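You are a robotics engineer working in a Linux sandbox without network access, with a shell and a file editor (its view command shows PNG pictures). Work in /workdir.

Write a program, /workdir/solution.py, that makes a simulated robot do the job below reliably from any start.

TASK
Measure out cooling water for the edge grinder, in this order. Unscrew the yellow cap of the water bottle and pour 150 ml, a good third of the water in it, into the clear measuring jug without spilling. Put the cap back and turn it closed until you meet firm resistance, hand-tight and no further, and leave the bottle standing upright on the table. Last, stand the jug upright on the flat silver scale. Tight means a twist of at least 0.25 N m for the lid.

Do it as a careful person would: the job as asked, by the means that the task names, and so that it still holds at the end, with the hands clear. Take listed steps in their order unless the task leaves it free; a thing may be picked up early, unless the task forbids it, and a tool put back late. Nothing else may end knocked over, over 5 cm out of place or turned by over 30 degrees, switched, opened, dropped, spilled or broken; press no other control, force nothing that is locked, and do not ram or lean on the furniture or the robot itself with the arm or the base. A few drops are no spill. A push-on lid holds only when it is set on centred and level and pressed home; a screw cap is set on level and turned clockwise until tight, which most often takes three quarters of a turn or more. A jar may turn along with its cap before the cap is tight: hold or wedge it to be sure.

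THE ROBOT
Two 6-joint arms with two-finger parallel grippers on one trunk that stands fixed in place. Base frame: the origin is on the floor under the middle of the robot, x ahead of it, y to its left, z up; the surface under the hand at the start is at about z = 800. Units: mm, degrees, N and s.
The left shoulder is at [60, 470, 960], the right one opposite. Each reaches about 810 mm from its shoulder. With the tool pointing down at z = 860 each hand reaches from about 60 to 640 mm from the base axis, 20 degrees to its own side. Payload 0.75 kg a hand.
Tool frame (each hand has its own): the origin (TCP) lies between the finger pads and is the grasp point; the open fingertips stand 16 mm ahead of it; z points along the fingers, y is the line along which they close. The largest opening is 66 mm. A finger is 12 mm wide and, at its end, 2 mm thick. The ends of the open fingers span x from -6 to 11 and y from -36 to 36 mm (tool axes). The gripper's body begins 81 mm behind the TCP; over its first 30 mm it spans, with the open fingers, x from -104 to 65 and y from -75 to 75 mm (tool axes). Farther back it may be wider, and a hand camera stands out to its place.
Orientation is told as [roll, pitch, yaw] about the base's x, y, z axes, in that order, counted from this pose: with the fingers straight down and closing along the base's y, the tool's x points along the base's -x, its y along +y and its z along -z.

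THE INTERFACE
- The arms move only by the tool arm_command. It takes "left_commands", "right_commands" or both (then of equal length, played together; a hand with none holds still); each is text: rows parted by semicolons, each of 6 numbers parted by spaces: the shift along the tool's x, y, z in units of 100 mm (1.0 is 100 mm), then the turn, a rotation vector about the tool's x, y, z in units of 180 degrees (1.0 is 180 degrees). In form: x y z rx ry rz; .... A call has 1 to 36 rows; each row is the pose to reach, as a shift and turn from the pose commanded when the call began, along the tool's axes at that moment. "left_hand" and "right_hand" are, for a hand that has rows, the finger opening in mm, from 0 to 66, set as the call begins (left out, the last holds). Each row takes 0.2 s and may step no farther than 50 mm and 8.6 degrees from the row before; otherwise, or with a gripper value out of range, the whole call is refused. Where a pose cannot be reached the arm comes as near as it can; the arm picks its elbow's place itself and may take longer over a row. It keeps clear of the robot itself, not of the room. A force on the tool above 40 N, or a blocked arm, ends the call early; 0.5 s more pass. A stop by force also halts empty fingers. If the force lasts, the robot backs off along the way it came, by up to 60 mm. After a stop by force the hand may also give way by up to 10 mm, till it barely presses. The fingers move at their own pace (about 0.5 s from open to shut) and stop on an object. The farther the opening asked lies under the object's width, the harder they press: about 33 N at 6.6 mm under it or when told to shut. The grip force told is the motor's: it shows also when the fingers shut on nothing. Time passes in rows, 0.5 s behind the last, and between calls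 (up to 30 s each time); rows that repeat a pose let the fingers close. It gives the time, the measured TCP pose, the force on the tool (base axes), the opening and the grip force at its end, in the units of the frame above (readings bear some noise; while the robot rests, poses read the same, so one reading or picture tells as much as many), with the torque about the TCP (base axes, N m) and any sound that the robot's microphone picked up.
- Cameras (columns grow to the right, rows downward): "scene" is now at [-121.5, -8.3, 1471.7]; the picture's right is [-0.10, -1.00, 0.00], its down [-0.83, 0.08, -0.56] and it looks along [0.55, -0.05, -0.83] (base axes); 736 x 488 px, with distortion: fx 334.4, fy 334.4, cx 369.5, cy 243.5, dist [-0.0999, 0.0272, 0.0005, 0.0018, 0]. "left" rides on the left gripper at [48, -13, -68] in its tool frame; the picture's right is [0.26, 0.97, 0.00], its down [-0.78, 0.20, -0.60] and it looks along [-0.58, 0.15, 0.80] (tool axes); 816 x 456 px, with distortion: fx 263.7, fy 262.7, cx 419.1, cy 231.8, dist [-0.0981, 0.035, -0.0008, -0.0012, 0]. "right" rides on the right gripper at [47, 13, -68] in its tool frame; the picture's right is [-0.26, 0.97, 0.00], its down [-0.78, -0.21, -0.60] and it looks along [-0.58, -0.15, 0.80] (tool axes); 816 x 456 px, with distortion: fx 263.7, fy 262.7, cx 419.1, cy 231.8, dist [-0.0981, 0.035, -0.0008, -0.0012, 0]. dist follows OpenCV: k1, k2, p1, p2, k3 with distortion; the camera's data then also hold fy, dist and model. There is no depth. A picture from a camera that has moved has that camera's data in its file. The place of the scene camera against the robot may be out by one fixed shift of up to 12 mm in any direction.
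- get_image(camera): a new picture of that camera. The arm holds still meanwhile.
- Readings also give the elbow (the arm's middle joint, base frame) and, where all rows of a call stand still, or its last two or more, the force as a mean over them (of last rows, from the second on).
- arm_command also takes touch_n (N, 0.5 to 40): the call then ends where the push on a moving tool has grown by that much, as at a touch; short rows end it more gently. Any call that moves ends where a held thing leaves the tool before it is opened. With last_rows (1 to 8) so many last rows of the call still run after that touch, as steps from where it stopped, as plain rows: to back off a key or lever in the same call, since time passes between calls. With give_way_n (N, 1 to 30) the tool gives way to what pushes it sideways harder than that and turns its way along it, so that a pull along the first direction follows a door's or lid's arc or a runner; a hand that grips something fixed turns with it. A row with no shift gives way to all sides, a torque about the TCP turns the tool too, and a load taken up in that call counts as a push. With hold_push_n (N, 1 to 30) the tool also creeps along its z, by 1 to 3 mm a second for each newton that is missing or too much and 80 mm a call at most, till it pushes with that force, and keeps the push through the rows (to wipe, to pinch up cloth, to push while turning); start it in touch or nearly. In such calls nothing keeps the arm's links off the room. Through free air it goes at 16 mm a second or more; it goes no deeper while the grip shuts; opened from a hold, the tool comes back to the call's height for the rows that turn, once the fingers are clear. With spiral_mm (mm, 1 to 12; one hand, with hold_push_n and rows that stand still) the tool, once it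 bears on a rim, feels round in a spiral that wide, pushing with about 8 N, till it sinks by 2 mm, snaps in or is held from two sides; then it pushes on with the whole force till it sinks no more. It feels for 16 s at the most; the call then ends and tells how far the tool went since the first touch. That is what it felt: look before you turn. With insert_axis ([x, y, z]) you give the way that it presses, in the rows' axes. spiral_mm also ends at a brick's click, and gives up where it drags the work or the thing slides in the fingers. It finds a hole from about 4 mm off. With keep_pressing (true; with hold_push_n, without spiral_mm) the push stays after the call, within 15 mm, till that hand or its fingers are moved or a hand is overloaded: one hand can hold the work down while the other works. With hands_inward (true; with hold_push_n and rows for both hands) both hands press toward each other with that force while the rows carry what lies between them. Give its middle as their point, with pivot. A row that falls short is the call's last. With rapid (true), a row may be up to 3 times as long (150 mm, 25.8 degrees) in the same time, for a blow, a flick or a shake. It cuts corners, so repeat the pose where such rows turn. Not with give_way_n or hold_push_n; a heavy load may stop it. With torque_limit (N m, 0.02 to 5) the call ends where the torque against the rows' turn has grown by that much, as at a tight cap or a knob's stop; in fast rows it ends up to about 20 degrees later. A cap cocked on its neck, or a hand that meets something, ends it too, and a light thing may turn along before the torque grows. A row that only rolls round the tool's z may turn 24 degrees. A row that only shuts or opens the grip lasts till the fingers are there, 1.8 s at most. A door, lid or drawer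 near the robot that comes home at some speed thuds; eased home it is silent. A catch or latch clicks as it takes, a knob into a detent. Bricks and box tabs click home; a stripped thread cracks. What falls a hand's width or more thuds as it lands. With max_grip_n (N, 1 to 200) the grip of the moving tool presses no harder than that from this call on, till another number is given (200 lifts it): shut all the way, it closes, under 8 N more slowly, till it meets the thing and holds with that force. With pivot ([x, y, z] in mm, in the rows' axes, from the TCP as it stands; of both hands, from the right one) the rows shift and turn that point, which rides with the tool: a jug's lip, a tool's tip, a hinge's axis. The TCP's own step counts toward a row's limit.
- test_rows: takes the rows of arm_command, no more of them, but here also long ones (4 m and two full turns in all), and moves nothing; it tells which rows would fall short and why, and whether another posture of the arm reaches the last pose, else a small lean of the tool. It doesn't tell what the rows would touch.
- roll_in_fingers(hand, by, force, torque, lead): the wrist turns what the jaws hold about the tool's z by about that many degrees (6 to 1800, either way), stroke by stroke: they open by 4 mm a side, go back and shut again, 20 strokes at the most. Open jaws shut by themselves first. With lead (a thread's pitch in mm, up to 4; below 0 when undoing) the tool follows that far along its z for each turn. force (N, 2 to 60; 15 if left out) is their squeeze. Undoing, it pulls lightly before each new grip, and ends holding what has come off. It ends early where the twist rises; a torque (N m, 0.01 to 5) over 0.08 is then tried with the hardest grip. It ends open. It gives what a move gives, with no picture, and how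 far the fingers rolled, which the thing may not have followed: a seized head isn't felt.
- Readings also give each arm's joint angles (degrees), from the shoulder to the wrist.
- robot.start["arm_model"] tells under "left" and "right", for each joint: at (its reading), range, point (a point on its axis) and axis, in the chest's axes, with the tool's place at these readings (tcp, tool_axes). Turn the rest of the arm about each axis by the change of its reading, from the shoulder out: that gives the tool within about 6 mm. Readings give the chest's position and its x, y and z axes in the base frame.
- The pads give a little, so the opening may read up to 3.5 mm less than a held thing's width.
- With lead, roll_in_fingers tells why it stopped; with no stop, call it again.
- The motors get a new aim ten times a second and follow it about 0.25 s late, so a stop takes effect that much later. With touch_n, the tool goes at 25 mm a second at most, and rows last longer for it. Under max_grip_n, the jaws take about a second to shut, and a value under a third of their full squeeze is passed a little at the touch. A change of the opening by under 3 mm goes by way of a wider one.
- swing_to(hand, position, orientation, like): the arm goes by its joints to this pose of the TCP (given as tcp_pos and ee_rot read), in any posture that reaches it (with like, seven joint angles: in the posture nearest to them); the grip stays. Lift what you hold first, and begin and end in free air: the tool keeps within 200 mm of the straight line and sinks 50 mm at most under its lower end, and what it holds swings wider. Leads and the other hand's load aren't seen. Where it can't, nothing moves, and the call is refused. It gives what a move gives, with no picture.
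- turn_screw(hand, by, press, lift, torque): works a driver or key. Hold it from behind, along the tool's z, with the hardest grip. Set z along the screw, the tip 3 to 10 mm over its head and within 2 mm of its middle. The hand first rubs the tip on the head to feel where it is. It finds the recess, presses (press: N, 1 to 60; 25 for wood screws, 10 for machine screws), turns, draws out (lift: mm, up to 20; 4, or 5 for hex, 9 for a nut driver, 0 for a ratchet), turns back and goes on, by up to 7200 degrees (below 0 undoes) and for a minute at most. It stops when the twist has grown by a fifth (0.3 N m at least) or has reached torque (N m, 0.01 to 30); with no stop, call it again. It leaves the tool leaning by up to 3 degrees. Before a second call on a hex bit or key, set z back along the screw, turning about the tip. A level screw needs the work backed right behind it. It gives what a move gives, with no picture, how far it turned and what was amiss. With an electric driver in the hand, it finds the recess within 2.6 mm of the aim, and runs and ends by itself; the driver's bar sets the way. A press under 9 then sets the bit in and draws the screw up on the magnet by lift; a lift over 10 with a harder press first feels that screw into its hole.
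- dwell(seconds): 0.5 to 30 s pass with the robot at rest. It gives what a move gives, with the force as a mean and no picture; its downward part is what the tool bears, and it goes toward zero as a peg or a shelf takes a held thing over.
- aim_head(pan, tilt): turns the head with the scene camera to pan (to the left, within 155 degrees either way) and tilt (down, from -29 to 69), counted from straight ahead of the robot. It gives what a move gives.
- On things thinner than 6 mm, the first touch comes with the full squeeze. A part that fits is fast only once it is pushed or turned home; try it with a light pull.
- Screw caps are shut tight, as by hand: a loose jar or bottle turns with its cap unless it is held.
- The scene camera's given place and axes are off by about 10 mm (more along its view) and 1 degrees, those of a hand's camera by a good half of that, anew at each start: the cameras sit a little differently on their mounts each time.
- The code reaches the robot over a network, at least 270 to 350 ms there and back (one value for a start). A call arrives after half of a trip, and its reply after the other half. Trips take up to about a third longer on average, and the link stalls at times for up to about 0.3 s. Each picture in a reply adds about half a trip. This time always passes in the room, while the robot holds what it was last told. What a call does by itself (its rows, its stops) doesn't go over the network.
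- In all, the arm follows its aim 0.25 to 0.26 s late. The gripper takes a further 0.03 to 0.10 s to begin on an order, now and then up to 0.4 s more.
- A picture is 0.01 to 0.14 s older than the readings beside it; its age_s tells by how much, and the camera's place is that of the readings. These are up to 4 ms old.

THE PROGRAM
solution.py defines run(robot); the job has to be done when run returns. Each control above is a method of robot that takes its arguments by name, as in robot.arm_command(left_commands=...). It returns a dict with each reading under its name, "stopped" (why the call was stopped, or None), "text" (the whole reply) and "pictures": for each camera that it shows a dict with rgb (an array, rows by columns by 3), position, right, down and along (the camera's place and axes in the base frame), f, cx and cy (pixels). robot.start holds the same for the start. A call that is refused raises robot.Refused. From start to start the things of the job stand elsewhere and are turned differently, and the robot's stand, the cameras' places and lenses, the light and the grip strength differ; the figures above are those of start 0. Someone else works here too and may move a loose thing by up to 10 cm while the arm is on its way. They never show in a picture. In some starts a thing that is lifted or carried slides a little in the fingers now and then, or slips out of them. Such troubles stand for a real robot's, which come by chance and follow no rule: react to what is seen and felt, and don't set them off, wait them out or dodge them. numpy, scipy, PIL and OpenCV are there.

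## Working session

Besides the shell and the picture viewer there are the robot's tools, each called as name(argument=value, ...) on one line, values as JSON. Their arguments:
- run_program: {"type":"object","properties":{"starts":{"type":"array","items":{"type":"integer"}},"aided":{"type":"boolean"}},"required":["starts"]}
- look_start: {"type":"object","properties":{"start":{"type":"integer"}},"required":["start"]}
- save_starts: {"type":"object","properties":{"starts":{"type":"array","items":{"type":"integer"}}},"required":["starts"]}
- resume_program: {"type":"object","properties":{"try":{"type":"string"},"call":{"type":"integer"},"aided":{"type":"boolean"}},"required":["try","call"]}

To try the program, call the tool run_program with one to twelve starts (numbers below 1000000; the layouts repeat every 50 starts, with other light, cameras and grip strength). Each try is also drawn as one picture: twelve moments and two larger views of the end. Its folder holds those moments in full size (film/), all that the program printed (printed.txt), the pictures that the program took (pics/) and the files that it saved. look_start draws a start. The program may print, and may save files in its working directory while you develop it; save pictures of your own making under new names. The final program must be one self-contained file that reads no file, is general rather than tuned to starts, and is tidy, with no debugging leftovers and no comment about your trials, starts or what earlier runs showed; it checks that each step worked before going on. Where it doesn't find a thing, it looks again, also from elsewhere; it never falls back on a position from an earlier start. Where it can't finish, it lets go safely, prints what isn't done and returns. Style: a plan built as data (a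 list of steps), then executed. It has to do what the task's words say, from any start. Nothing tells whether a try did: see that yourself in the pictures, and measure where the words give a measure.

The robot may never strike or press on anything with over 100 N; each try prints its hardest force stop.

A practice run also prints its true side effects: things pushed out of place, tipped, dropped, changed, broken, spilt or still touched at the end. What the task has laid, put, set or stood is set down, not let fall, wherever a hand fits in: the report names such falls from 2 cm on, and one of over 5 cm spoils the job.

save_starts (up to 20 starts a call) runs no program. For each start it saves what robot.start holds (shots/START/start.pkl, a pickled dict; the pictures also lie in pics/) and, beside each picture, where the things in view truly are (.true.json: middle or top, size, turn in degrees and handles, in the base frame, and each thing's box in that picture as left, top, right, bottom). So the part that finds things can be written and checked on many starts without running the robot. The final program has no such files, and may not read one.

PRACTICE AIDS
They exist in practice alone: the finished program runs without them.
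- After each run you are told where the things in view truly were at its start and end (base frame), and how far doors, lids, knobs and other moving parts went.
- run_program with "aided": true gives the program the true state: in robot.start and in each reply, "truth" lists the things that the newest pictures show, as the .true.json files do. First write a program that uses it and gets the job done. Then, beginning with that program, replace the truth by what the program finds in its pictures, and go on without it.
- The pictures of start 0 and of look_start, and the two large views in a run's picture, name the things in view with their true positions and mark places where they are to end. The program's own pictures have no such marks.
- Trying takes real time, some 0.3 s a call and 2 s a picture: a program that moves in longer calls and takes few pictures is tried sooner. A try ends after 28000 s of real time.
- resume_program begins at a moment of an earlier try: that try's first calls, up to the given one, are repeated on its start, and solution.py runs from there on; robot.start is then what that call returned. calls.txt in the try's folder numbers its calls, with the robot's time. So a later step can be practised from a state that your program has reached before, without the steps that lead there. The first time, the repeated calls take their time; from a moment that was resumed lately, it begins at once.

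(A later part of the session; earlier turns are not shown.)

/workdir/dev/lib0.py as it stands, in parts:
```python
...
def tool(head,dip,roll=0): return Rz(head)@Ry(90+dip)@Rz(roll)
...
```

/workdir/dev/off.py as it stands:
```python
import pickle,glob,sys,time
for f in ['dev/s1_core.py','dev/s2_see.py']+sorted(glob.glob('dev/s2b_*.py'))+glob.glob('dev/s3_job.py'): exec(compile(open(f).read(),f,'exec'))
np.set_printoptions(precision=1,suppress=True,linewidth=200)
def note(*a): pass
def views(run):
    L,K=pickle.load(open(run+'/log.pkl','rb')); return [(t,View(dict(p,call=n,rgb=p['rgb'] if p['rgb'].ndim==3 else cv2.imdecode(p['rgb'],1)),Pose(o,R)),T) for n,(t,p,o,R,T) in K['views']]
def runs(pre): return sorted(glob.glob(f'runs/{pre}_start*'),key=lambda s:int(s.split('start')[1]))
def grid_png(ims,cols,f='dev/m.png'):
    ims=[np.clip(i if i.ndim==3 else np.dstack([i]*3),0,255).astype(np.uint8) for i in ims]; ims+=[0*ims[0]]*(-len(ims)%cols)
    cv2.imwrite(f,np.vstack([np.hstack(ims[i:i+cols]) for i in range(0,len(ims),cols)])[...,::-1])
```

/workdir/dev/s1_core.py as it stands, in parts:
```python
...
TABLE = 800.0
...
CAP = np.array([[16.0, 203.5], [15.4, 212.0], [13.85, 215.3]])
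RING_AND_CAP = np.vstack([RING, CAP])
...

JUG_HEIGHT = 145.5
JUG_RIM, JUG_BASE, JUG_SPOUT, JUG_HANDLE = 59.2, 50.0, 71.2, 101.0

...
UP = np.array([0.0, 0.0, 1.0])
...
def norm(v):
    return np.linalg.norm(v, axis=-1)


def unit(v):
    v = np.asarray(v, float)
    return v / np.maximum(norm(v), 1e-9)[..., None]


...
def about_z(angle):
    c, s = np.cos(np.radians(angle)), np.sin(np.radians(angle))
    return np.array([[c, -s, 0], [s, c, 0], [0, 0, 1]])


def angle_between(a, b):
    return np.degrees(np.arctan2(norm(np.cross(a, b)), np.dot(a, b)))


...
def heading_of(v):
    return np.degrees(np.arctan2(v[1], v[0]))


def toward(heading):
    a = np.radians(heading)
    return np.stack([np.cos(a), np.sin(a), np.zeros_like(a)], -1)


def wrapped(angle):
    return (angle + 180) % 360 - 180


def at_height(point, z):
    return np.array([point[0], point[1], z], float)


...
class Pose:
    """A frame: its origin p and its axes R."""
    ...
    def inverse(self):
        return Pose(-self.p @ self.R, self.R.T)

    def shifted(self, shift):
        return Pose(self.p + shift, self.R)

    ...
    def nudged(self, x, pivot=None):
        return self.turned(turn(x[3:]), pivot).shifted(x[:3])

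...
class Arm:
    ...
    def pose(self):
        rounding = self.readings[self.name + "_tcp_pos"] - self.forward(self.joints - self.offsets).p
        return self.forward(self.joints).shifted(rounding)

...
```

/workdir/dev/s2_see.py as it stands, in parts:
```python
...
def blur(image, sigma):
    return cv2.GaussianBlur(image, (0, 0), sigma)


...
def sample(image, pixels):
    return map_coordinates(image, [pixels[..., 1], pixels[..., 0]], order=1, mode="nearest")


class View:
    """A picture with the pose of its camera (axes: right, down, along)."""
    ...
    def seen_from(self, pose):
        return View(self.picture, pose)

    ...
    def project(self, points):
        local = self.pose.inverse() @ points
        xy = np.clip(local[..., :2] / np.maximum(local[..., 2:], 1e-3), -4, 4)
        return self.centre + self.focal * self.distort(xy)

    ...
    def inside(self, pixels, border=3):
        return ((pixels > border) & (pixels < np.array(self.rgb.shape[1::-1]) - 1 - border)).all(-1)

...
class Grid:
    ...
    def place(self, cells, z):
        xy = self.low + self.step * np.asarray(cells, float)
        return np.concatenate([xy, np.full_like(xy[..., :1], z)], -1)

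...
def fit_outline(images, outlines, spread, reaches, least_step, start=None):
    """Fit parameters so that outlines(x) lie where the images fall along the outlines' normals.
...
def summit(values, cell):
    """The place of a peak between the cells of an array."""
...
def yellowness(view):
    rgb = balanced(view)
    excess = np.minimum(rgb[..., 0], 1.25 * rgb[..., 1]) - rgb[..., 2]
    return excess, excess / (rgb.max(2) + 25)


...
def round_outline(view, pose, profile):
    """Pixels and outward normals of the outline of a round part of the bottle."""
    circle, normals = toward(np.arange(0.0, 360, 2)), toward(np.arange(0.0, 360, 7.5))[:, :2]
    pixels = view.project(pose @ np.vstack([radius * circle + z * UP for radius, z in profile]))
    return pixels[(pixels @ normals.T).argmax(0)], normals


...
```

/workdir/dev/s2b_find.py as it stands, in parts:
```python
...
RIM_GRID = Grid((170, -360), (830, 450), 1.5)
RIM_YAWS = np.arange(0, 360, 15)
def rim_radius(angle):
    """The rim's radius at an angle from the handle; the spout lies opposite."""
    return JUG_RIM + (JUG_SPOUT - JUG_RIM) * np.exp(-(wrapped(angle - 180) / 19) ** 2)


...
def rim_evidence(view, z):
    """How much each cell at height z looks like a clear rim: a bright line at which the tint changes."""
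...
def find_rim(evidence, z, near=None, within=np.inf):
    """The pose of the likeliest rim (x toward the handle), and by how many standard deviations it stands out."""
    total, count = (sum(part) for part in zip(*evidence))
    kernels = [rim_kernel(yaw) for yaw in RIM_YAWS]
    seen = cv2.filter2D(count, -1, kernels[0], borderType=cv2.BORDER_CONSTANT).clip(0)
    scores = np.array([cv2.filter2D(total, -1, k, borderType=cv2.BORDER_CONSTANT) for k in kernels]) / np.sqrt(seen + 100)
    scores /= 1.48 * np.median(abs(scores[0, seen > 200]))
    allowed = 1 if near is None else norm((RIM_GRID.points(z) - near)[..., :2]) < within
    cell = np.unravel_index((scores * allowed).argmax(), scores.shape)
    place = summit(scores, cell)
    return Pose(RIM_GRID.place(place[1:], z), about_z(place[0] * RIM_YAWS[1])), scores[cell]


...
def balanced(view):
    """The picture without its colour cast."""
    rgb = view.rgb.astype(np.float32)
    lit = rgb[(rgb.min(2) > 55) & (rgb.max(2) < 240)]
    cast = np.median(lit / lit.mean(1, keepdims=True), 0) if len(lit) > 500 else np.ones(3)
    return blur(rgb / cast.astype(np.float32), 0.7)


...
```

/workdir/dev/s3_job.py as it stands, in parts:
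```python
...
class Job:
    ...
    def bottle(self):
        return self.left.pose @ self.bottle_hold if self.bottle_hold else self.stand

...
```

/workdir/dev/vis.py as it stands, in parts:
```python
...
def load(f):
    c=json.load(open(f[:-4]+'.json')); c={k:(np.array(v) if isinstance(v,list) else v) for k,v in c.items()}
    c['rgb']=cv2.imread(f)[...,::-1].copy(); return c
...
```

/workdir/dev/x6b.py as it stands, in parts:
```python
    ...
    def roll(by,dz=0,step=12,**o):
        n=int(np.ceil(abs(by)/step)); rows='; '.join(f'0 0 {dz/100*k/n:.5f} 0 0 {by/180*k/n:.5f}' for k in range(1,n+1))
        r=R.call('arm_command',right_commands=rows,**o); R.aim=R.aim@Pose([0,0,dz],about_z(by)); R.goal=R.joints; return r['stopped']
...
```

View /workdir/dev/m.png

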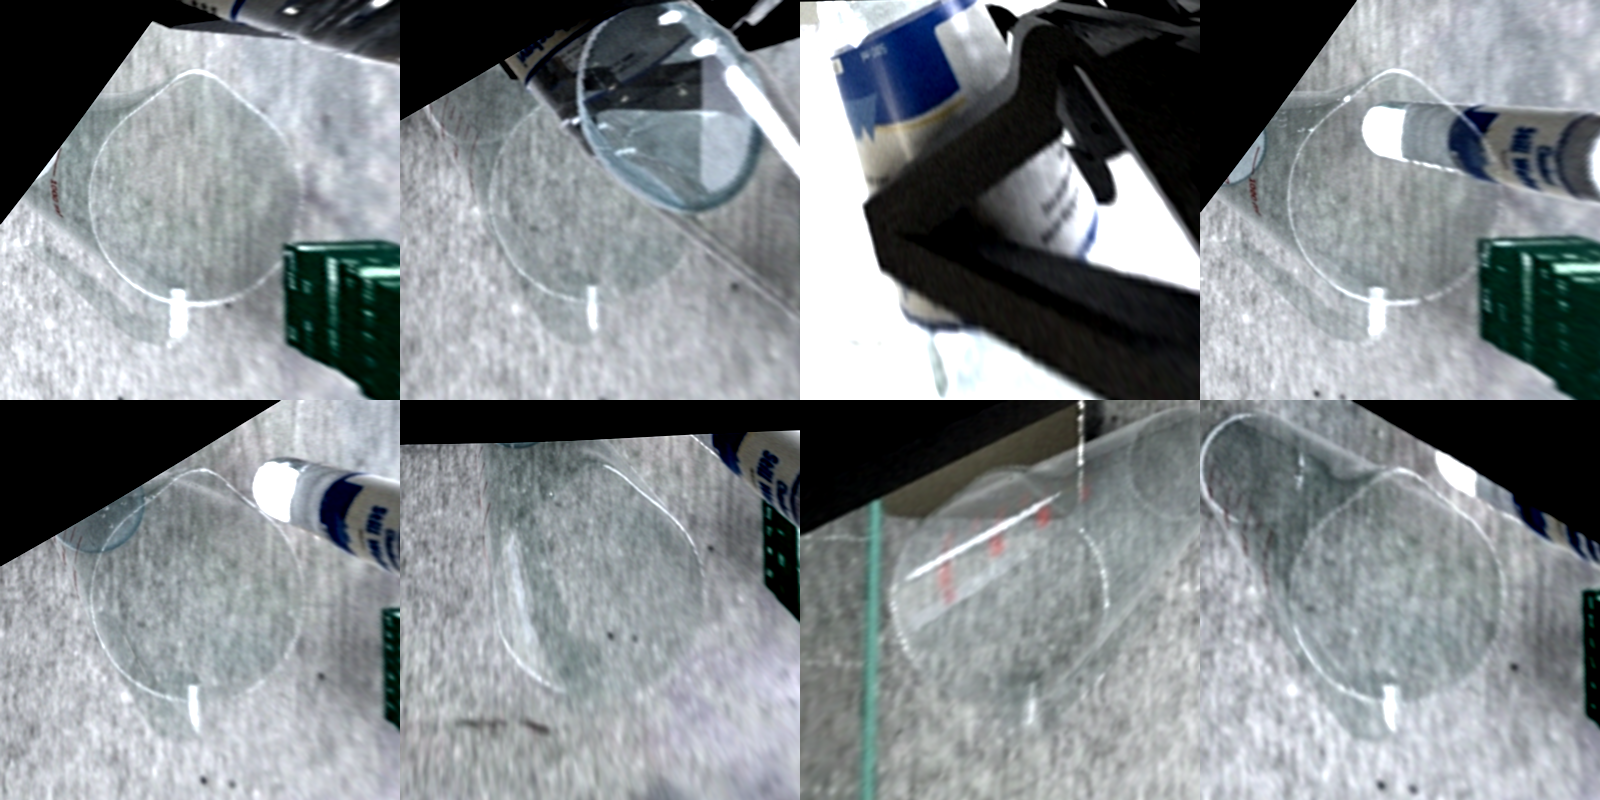

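```bash
cd /workdir; cat dev/t11.py; cat > dev/t23.py <<'E'
exec(open('dev/off.py').read())
A=np.arange(0,360,5.); Rr=np.arange(45,80,.5); Z=(941,943,945,947)
acc=np.zeros((len(Z),len(Rr),len(A))); n=0
for r in runs('010'):
    V=views(r); T=V[-1][2]['measuring jug']
    c,s=find_rim([rim_evidence(v,945.5) for _,v,_ in V],945.5)
    print(r,[t for t,_,_ in V][-6:],wrapped(heading_of(c.R[:,0])-T['yaw']).round(),s.round())
    for t,v,_ in V:
        L=np.log(v.rgb.astype(np.float32).mean(2)+5); h=(L-blur(L,1.5)).clip(-.08,.08)
        for k,z in enumerate(Z):
            P=at_height(c.p,z)+Rr[:,None,None]*toward(A+T['yaw'])[None]; px=v.project(P); acc[k]+=sample(h,px)*v.inside(px)
        n+=1
acc/=n
for k in range(len(Z)): print(Z[k],(1e3*acc[k].max(0))[:24].mean().round(1),(1e3*acc[k].max(0))[33:40].mean().round(1))
sym=acc[2]+np.roll(acc[2][:,::-1],1,1); print([(int(180-a),float(Rr[sym[:,i].argmax()]),round(float(rim_radius(a)),1)) for i,a in enumerate(A[:37]) if i>20 or i%4==0])
grid_png([cv2.resize(a*6000+128,None,fx=8,fy=4) for a in acc],2)
E
python3 dev/t23.py
```

```text
exec(open('dev/off.py').read())
N=[]
def note(*a): N.append(a)
for r in runs('010'):
    V=views(r); T=V[-1][2]; sc=V[0][1]; j=T['measuring jug']; t=at_height(j['centre']-15.5*toward(j['yaw']),945.5); z=945.5
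    E=[rim_evidence(v,z) for _,v,_ in V]; p,s=find_rim(E[:9],z); 
    def alone(e):
        q,s=find_rim(e,z); far=(norm(RIM_GRID.points(z)-t)>85)|(norm(RIM_GRID.points(z)-t)<45); return '%.1f/%.1f(%.0f)'%(s,find_rim([(a*far,b*far) for a,b in e],z)[1],norm(q.p-p.p))
    S=find_scale(sc); l=N[-1][1:3]; G=find_glass(sc)
    zc=TABLE+206; c=[sc.on_level(m,zc) for m,_ in yellow_spots(sc)]; c=[x for x in c if x[1]>-200]; cc=fit_yellow([sc],c[0],UP,19.7,[20,20,.01])
    print(r[9:],'jug',p.p[:2]-t[:2],alone(E[:9]),alone(E[:1]),alone(E[-1:]),alone(E[-3:]),'scale %.2f %.2f'%l,(S.p-T['bench scale']['centre'])[:2],round(heading_of(S.R[:,0]),1))
runs/010_start1 ['right', 'right', (-25, 30, 260), (0, 25, 300), (25, 35, 340), 'scene2'] -4.0 22.0
runs/010_start2 ['right', 'right', (-25, 30, 260), (0, 25, 300), (25, 35, 460), 'scene2'] 6.0 17.0
runs/010_start3 [(-25, 30, 260), (0, 45, 260), (0, 25, 300), (25, 35, 260), (45, 25, 300), 'scene2'] -5.0 24.0
runs/010_start5 [(0, 45, 260), (0, 25, 300), (20, 55, 260), (25, 35, 260), (45, 25, 300), 'scene2'] 1.0 26.0
runs/010_start6 [(0, 45, 260), (0, 25, 300), (20, 55, 260), (25, 35, 260), (45, 25, 300), 'scene2'] 4.0 28.0
runs/010_start7 [(0, 45, 260), (0, 25, 300), (20, 55, 260), (25, 35, 260), (45, 25, 300), 'scene2'] -1.0 24.0
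runs/010_start9 [(0, 45, 260), (0, 25, 300), (20, 55, 260), (25, 35, 260), (45, 25, 300), 'scene2'] -0.0 29.0
runs/010_start11 [(-25, 30, 260), (0, 45, 260), (0, 25, 300), (25, 35, 260), (45, 25, 300), 'scene2'] 2.0 27.0
runs/010_start13 [(-25, 30, 260), (0, 45, 260), (0, 25, 300), (25, 35, 260), (45, 25, 300), 'scene2'] -1.0 27.0
runs/010_start18 [(-20, 50, 260), (0, 45, 260), (0, 25, 300), (25, 35, 260), (45, 25, 300), 'scene2'] 2.0 20.0
941 5.3 4.9
943 4.9 10.6
945 16.2 20.5
947 9.0 10.0
[(180, 59.0, 59.2), (160, 58.5, 59.2), (140, 58.5, 59.2), (120, 58.5, 59.2), (100, 58.5, 59.2), (80, 58.5, 59.2), (75, 59.0, 59.2), (70, 58.5, 59.2), (65, 59.0, 59.2), (60, 59.0, 59.2), (55, 59.0, 59.2), (50, 59.0, 59.2), (45, 58.5, 59.2), (40, 59.0, 59.3), (35, 59.0, 59.6), (30, 59.5, 60.2), (25, 60.5, 61.3), (20, 62.0, 63.2), (15, 64.5, 65.6), (10, 67.5, 68.3), (5, 70.0, 70.4), (0, 70.5, 71.2)]
```

View /workdir/dev/m.png

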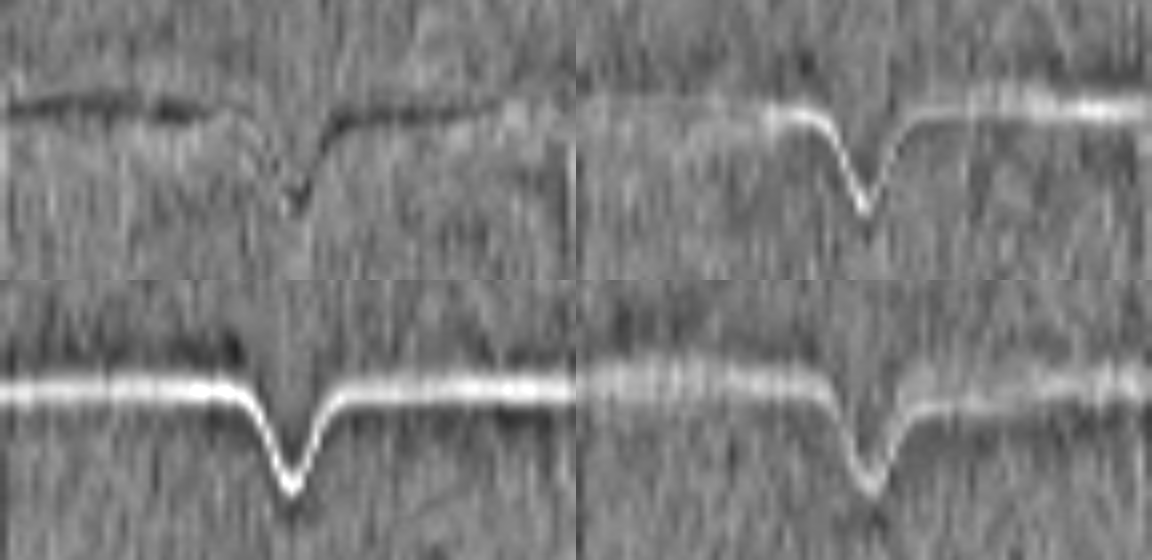

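```bash
cd /workdir; python3 - <<'E'
s=open('dev/s1_core.py').read()
s=s.replace("JUG_HEIGHT = 145.5","JUG_HEIGHT = 145.3").replace("59.2, 50.0, 71.2, 101.0","58.7, 50.0, 70.7, 101.0")
open('dev/s1_core.py','w').write(s)
s=open('dev/s2b_find.py').read()
s=s.replace("/ 19) ** 2)","/ 17.7) ** 2)")
s=s.replace('''    place = summit(scores, cell)
    return Pose(RIM_GRID.place(place[1:], z), about_z(place[0] * RIM_YAWS[1])), scores[cell]
''','''    return refine_rim(total, cell[1:], z), scores[cell]


def refine_rim(total, cell, z):
    angles, yaws = np.arange(0.0, 360, 2), np.arange(0.0, 360, 3)
    rims = (rim_radius(angles - yaws[:, None])[..., None] * toward(angles))[..., :2] / RIM_GRID.step
    middles = cell + np.array(list(product(np.arange(-2, 2.1, 0.4), repeat=2)))
    lengths = norm(np.gradient(rims, axis=1))
    scores = np.array([(sample(total, (middle + rims)[..., ::-1]) * lengths).sum(1) for middle in middles])
    middle, yaw = np.unravel_index(scores.argmax(), scores.shape)
    return Pose(RIM_GRID.place(middles[middle], z), about_z(yaws[yaw]))
''')
open('dev/s2b_find.py','w').write(s)
E
cat > dev/t24.py <<'E'
exec(open('dev/off.py').read())
z=TABLE+JUG_HEIGHT
def f(e,y,near=None):
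    q,s=find_rim(e,z,near,110); return '%4.0f/%4.1f%s'%(wrapped(heading_of(q.R[:,0])-y),s,'' if near is None else '(%2.0f)'%norm(q.p-near))
for r in runs('010'):
    V=views(r); y=V[-1][2]['measuring jug']['yaw']; E=[rim_evidence(v,z) for _,v,_ in V[:-1]]; p=find_rim(E[:9],z)[0].p
    print(r[9:],f(E[:9],y),'|',f(E[-3:],y,p),'|',*[f([e],y,p) for e in E[9:]],'|',f(E[:1],y,p))
V={p['call']:View(p,Pose(o,R)) for t,p,o,R,T in pickle.load(open('dev/v011.pkl','rb'))}
for cs in((62,64,66),(164,166,168)): print(f([rim_evidence(V[c],z) for c in cs],0))
E
python3 dev/t24.py
```

```text
start1   -1/22.0 |    2/15.3( 2) |   -1/ 9.8( 2)    2/10.6( 2)   -1/12.2( 3) |    2/ 7.2( 1)
start2    0/16.0 |    0/11.0( 3) |    0/ 8.2( 3)    0/ 7.3( 4)    0/10.5( 1) |    3/ 9.3( 0)
start3   -2/22.1 |   -2/18.3( 2) |   -2/ 9.8( 2)   -2/12.4( 1)    4/ 9.2( 1)   -2/13.0( 2)    1/10.9( 2) |    1/ 8.3( 2)
start5    1/20.5 |    1/21.9( 1) |    1/ 7.8( 4)   -2/11.1( 2)    1/14.0( 1)    1/13.3( 1)    1/12.4( 1)    1/17.1( 1)    1/10.9( 2) |    1/11.0( 1)
start6   -1/21.5 |   -1/19.5( 0) |    2/ 8.9( 2)   -1/10.2( 1)   -1/12.1( 1)    2/10.0( 1)   -1/11.7( 0)   -1/13.3( 0)   -1/ 9.2( 0) |   -1/ 8.9( 0)
start7    2/28.2 |   -1/17.8( 2) |    5/10.5( 2)    2/10.6( 2)    2/10.1( 1)   77/ 8.8( 3)    2/10.8( 1)    2/12.4( 2)   -1/13.9( 3) |    5/ 7.0( 1)
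start9    0/24.3 |    0/22.9( 1) |    0/10.4( 2)    0/ 8.5( 1)    0/12.1( 1)    0/11.6( 2)    0/13.7( 0)    0/15.0( 1)   -3/13.0( 1) |    0/ 7.5( 1)
start11   -0/18.6 |   -0/19.1( 2) |   -0/ 9.3( 1)   -0/13.5( 2)   -0/11.5( 2)   -0/11.4( 2)   -3/10.6( 3) |   -3/ 5.8( 1)
start13   -1/21.0 |   -1/23.5( 2) |   -1/12.1( 2)   -1/15.0( 3)   -1/11.5( 2)   -1/15.6( 1)   -1/13.0( 1) |    5/ 5.7( 0)
start18    1/20.8 |   -2/12.5( 2) |    4/ 9.9( 2)    1/ 7.6( 1)    1/ 8.4( 0)  109/ 9.0( 2)   -2/ 8.5( 2)   -2/ 8.3( 3) |    1/ 9.9( 1)
   0/16.3
  -3/17.6
```

```bash
cd /workdir; cat > dev/t25.py <<'E'
exec(open('dev/off.py').read())
V={p['call']:View(p,Pose(o,R)) for t,p,o,R,T in pickle.load(open('dev/v011.pkl','rb'))}
W={v.picture['call']:v for t,v,_ in views('runs/012_start16') if t=='left'}
grid_png([V[34].rgb,V[100].rgb,W[61].rgb,W[65].rgb],2)
E
python3 dev/t25.py
```

```text
(no output)
```

View /workdir/dev/m.png

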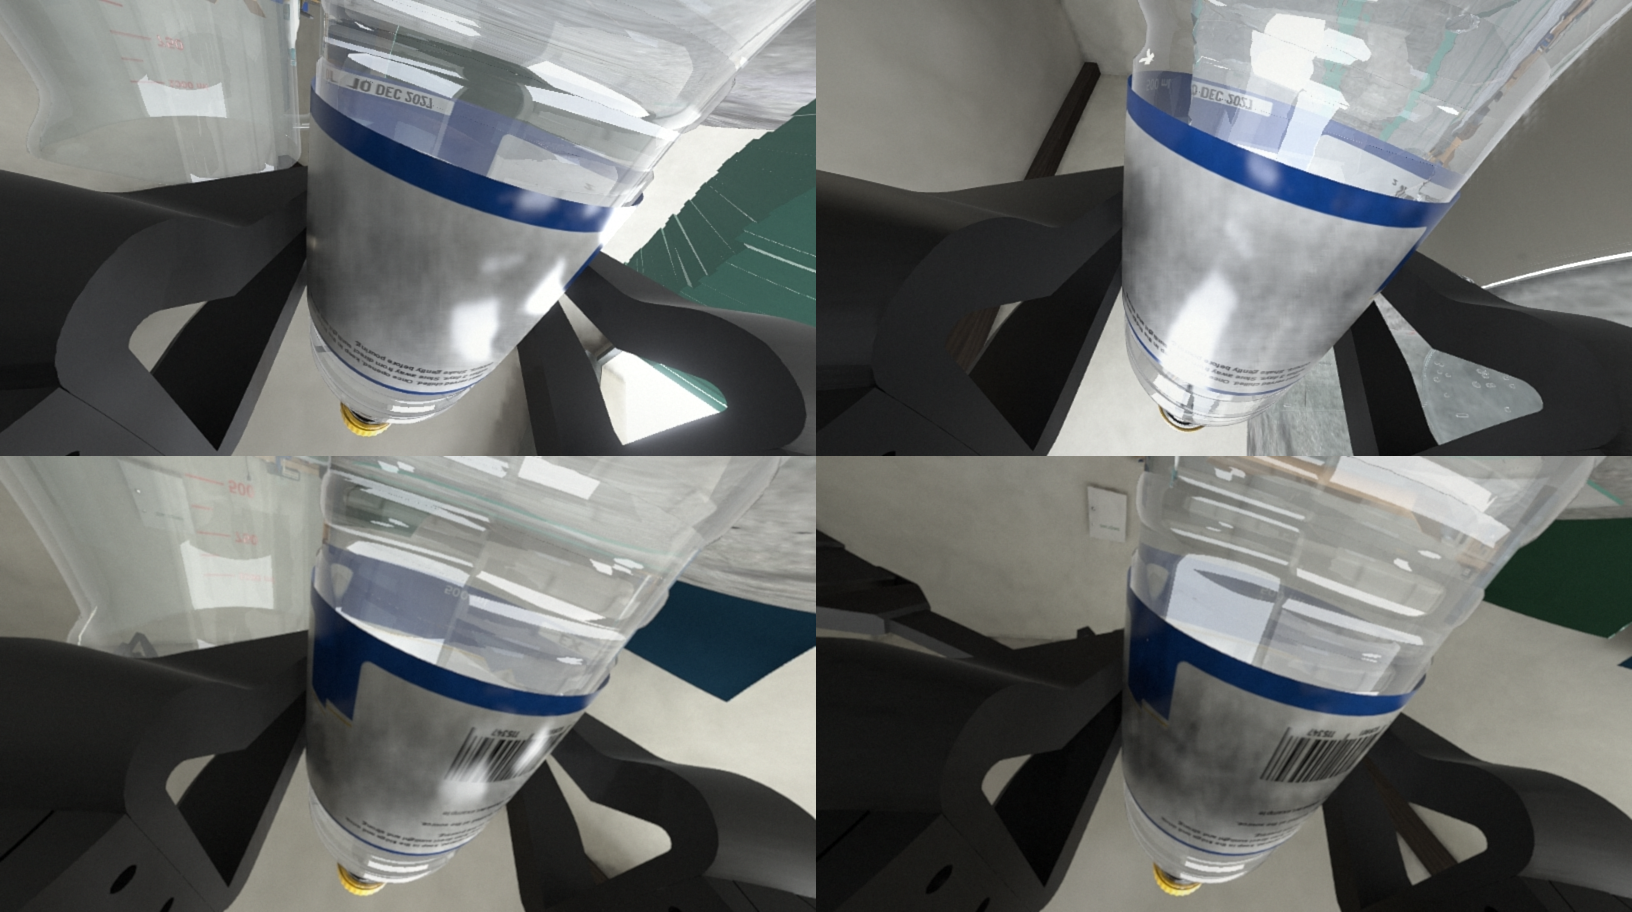

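```bash
cd /workdir; cat > dev/t25.py <<'E'
exec(open('dev/off.py').read())
np.set_printoptions(precision=2)
V={p['call']:(View(p,Pose(o,R)),T) for t,p,o,R,T in pickle.load(open('dev/v011.pkl','rb'))}
W={v.picture['call']:(v,T) for t,v,T in views('runs/012_start16') if t=='left'}
def blueness(view):
    rgb=balanced(view); return 255*(rgb[...,2]-rgb[...,0])/(rgb[...,2]+25)
def near_arc(view,bottle,radius,z,way,half=58):
    a=heading_of(bottle.inverse()@view.pose.p)+np.linspace(-half,half,30)
    P=bottle@(radius*toward(a)+z*UP); px=view.project(P); n=unit(np.gradient(px,axis=0))[:,::-1]*[-1,1]
    return px,n*np.sign(((view.project(P+way*bottle.R[:,2])-px)*n).sum())
def inhand(v): return v.seen_from(Pose(*v.picture['tool']).inverse()@v.pose)
def trueh(v,T,off): return Pose(*v.picture['tool']).inverse()@Pose(at_height(np.array(T['water bottle']['centre'])+off,800.3))
ims=[]
def draw(v,os):
    im=cv2.resize(v.rgb[40:450,290:660],None,fx=1.2,fy=1.2,interpolation=cv2.INTER_CUBIC)
    for o in os:
        for p in o[0]: cv2.circle(im,tuple(int(round(c)) for c in (p-[290,40]+.5)*1.2-.5),1,(255,0,0),-1)
    ims.append(im)
for (v,T),off in((V[34],[2,-4,0]),(W[61],[-.5,-3,0])):
    h=trueh(v,T,off); w=inhand(v); print('grip at',h.inverse().p,h@[0,0,100])
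    def out(x):
        b=h.shifted(np.r_[0,x[:2]]).nudged(np.r_[0,0,0,0,x[5:7]],h@[0,0,100]); p,n=round_outline(w,b,RING_AND_CAP); k=n[:,1]>.1
        return [near_arc(w,b,31.5+x[2],66+x[3],-1),near_arc(w,b,31.5+x[2],116+x[4],1,50),(p[k],n[k])]
    x,s=fit_outline([blueness(w),blueness(w),yellowness(w)[0]],out,np.array([3,3,2,10,10,.3,.3]),(30,14,7,3,2),10); print(x,s); draw(w,out(x))
grid_png(ims,2)
E
python3 dev/t25.py
```

```text
grip at [  8.62  -7.68 100.24] [  0.2    0.54 -11.53]
[ 0.68  2.15  1.85  0.15  2.36 -2.04  0.54] 0.7108433734939759
grip at [  7.88 -13.57  97.73] [ -2.25   0.58 -15.68]
[ 0.61  3.68  1.63  0.31  1.82 -2.32  0.38] 0.7469879518072289
```

View /workdir/dev/m.png

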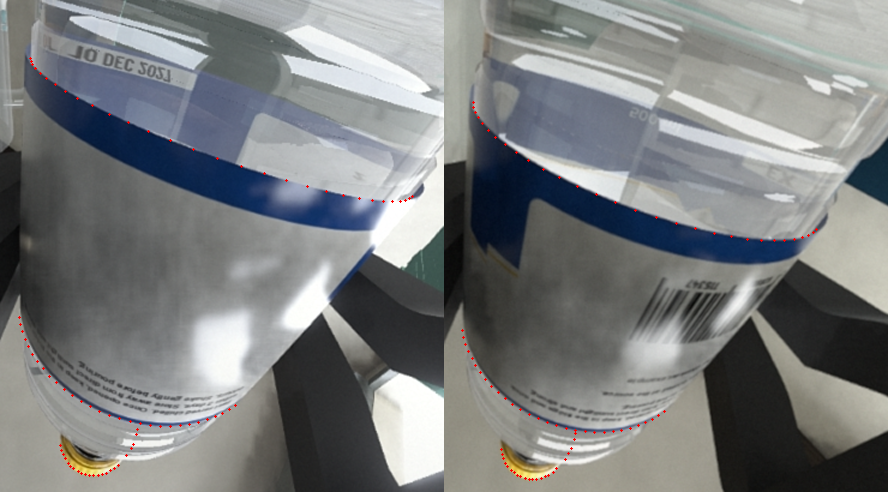

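```bash
cd /workdir; python3 - <<'E'
s=open('dev/t25.py').read()
i=s.index("for (v,T),off in")
open('dev/t25h.py','w').write(s[:i])
s=s[:i]+'''
def draw(v,os):
    im=cv2.resize(v.rgb[330:450,300:500],None,fx=4,fy=4,interpolation=cv2.INTER_CUBIC)
    for o in os:
        for p in o[0]: cv2.circle(im,tuple(int(round(c)) for c in (p-[300,330]+.5)*4-.5),2,(255,0,0),-1)
    ims.append(im)
for (v,T),off in((V[34],[2,-4,0]),(W[61],[-.5,-3,0])):
    h=trueh(v,T,off); w=inhand(v); print('grip at',h.inverse().p,h@[0,0,100])
    def out(x,all=0):
        b=h.shifted(np.r_[0,x[:2]]); p,n=round_outline(w,b,RING_AND_CAP); k=n[:,1]>.1
        return [near_arc(w,b,31.5+x[2],66+x[3],-1),near_arc(w,b,31.5+x[2]+x[5],116+x[4],1,50),(p[k],n[k])][:2+all]
    x,s=fit_outline([blueness(w),blueness(w),yellowness(w)[0]],out,np.array([3,3,2,10,10,.5]),(30,14,7,3,2),10); print(x,s); draw(w,out(x,1))
grid_png(ims,2)
'''
open('dev/t25.py','w').write(s)
E
python3 dev/t25.py
```

```text
grip at [  8.62  -7.68 100.24] [  0.2    0.54 -11.53]
[-0.04  0.    0.   -1.48 -1.15  1.24] 0.7333333333333333
grip at [  7.88 -13.57  97.73] [ -2.25   0.58 -15.68]
[-0.29  0.94 -0.52 -1.98 -2.87  1.37] 0.75
```

View /workdir/dev/m.png

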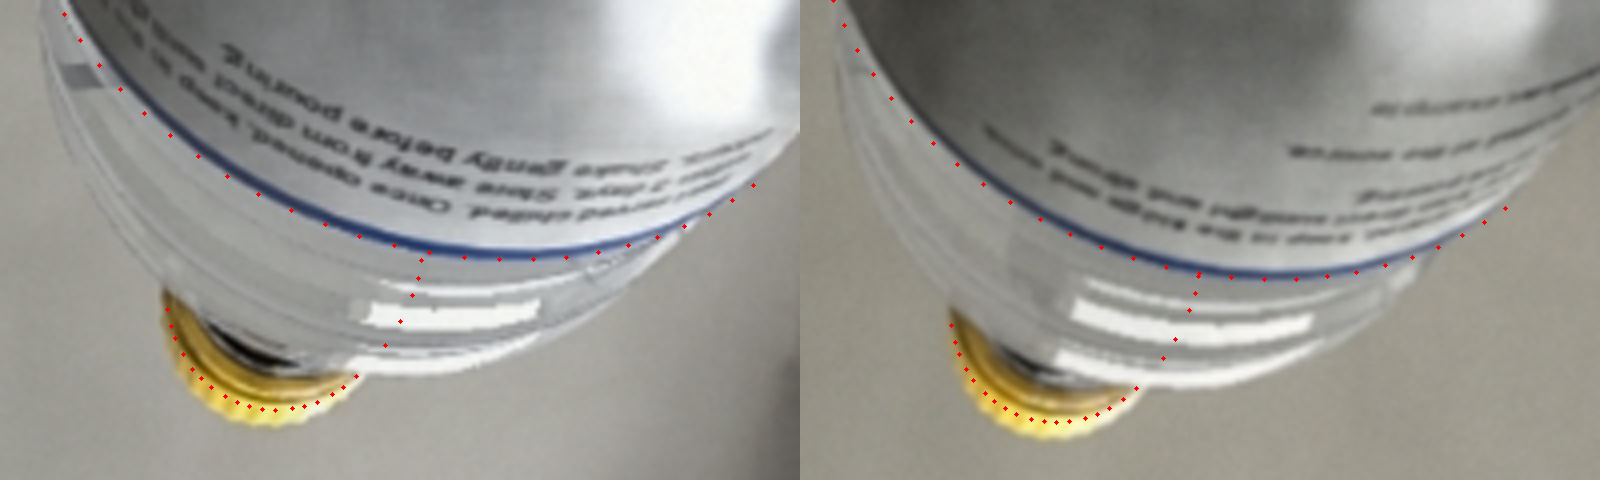

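```bash
cd /workdir; cat > dev/t25.py <<'E'
exec(open('dev/t25h.py').read())
def blueness(view):
    rgb=balanced(view); return 255*(rgb[...,2]-rgb[...,0])/(blur(rgb[...,2],1)+25)
RL=float(sys.argv[1])
for S,cs,off in((V,(34,38,77,81,85,96,100,113,156,158),[2,-4,0]),(W,(61,65),[-.5,-3,0])):
    h=trueh(*S[cs[0]],off)
    for c in cs:
        v,T=S[c]; w=inhand(v)
        def out(x):
            b=h.nudged(x,h@[0,0,100]); return [near_arc(w,b,RL,64.5,-1,55),near_arc(w,b,RL,116.5,1,55)]
        x,s=fit_outline([blueness(w)]*2,out,np.array([6,1,3,.01,4,3]),(20,9,4,2),8); b=Pose(*v.picture['tool'])@h.nudged(x,h@[0,0,100])
        print(c,x,round(s,2),'tilt %.1f'%angle_between(UP,b.R[:,2]),T['water bottle']['tilt'],b@[0,0,106.5]-T['water bottle']['centre'])
E
python3 dev/t25.py 32; python3 dev/t25.py 31
```

```text
34 [-0.23  0.5  -0.09 -0.   -0.57 -0.23] 0.77 tilt 0.6 0 [ 2.21 -3.5   1.03]
38 [-0.39  0.48 -0.01 -0.   -0.78 -0.2 ] 0.87 tilt 0.7 0 [-0.06 -1.75  0.94]
77 [-0.17  0.14  0.01 -0.   -1.26  0.11] 0.75 tilt 60.2 60 [-0.75 -3.14  0.3 ]
81 [-0.09  0.21 -0.13 -0.   -1.23  0.04] 0.8 tilt 66.3 66 [-0.98 -2.74  0.2 ]
85 [-0.02  0.27 -0.18  0.   -1.18 -0.01] 0.75 tilt 72.3 72 [-0.93 -3.14 -0.28]
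96 [-0.12  0.27 -0.15 -0.   -1.32  0.01] 0.75 tilt 77.2 77 [-1.07 -3.92  0.49]
100 [-0.1   0.26 -0.16 -0.   -1.3   0.02] 0.78 tilt 80.3 80 [-1.25 -2.95  0.5 ]
113 [-0.11  0.46 -0.2  -0.   -1.4  -0.23] 0.87 tilt 1.1 1 [-0.98 -1.8   1.49]
156 [ 3.29  0.38 -7.12 -0.   -4.39  0.25] 0.83 tilt 4.5 3 [ 2.12 -3.2   1.28]
158 [ 4.8   0.11 -7.76  0.   -2.01 -1.02] 0.55 tilt 2.4 2 [ 1.96 -3.18 -0.18]
61 [-0.67  0.61  2.03  0.   -1.24 -0.3 ] 0.82 tilt 1.3 0 [ 1.06 -4.26  0.46]
65 [-0.4   0.52  1.92  0.   -1.07 -0.34] 0.87 tilt 0.9 1 [-2.07 -0.05  3.01]
34 [ 0.77  0.32 -1.61 -0.    0.46 -0.67] 0.75 tilt 0.8 0 [ 1.04 -2.71  0.02]
38 [ 0.82  0.21 -1.64 -0.    0.47 -0.67] 0.82 tilt 0.8 0 [-0.74 -0.41 -0.28]
77 [ 1.12 -0.65 -1.39 -0.    0.29 -0.03] 0.67 tilt 60.3 60 [-2.64 -2.7   0.34]
81 [ 0.69 -0.25 -1.55 -0.   -0.37 -0.11] 0.7 tilt 66.4 66 [-2.36 -1.95  0.29]
85 [ 1.3  -0.2  -1.86 -0.    0.24 -0.39] 0.67 tilt 72.7 72 [-2.83 -2.39 -0.29]
96 [ 0.82 -0.24 -1.64 -0.   -0.3  -0.2 ] 0.68 tilt 77.4 77 [-2.59 -3.14  0.74]
100 [ 0.85 -0.27 -1.64 -0.   -0.26 -0.19] 0.73 tilt 80.5 80 [-2.77 -2.17  0.83]
113 [ 0.95  0.27 -1.77 -0.   -0.3  -0.7 ] 0.83 tilt 1.6 1 [-1.59 -0.46  0.45]
156 [  0.95   0.19  -7.06  -0.   -11.02   1.23] 0.45 tilt 11.2 3 [ 1.39 -2.99  3.52]
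158 [ -6.33   1.35  -5.04   0.   -16.82  -2.31] 0.42 tilt 17.0 2 [ 3.66 -2.71 10.67]
61 [ 0.79  0.39  0.37  0.   -0.11 -0.8 ] 0.8 tilt 0.8 0 [ 0.09 -3.05 -1.  ]
65 [ 0.93  0.28  0.31  0.   -0.07 -0.8 ] 0.8 tilt 0.5 1 [-2.7   1.33  1.69]
```

```bash
cd /workdir; cat > dev/t26.py <<'E'
exec(open('dev/t25h.py').read())
ims=[]
for c in (56,116,118,123,125,62,64,66,76,99):
    v,T=V[c]; w=inhand(v); tool=Pose(*v.picture['tool'])
    h=Pose([0,0.45,213.],np.diag([1.,-1,-1])); mid=h@[0,0,209.5]
    def out(x): return [round_outline(w,h.nudged(x,mid),CAP)]
    x,s=fit_outline([yellowness(w)[0]],out,np.array([4,1,4,1,5,.01]),(14,7,3,2),10); b=tool@h.nudged(x,mid)
    print(c,x,round(s,2),'tilt %.1f'%angle_between(UP,b.R[:,2]),T['lid']['tilt'],b@[0,0,209.5]-T['lid']['centre'])
    o=out(x)[0][0]; im=cv2.resize(w.rgb[150:270,360:480],None,fx=3,fy=3,interpolation=cv2.INTER_CUBIC)
    for p in o: cv2.circle(im,tuple(int(round(c)) for c in (p-[360,150]+.5)*3-.5),1,(255,0,0),-1)
    ims.append(im)
grid_png(ims,5)
E
python3 dev/t26.py
```

```text
56 [ 0.94 -0.28 -3.74  0.15 -2.19 -0.  ] 0.85 tilt 0.8 2 [-1.46 -1.73  1.72]
116 [ 0.18 -0.06 -2.34  0.33 -0.65 -0.  ] 0.69 tilt 1.5 0 [-3.01 -1.73  0.37]
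118 [ 1.1  -0.12  0.26  0.26 -0.17  0.  ] 0.79 tilt 1.1 4 [-0.69 -1.54  1.31]
123 [ 1.02 -0.12  0.27  0.04  0.27  0.  ] 0.77 tilt 0.7 3 [-0.79 -2.08  0.96]
125 [ 0.97 -0.09  0.35  0.14  0.02  0.  ] 0.75 tilt 2.0 4 [-1.14 -1.45  1.13]
62 [ 0.95  0.31 -4.63  0.37 -5.27  0.  ] 0.4 tilt 52.5 46 [-3.73 -6.37  0.09]
64 [ 0.36  0.36 -3.63 -0.2   1.33  0.  ] 0.67 tilt 36.2 37 [-3.48 -4.23  0.42]
66 [ 0.6   0.34 -3.74 -1.15  2.16  0.  ] 0.69 tilt 50.3 52 [-4.53 -2.16 -0.09]
76 [ 0.66  0.39 -3.81 -1.28  2.41  0.  ] 0.65 tilt 50.2 52 [-3.93 -2.44  0.22]
99 [ 0.6   0.24 -3.65 -1.34  1.26  0.  ] 0.69 tilt 51.4 52 [-3.72 -1.51  0.27]
```

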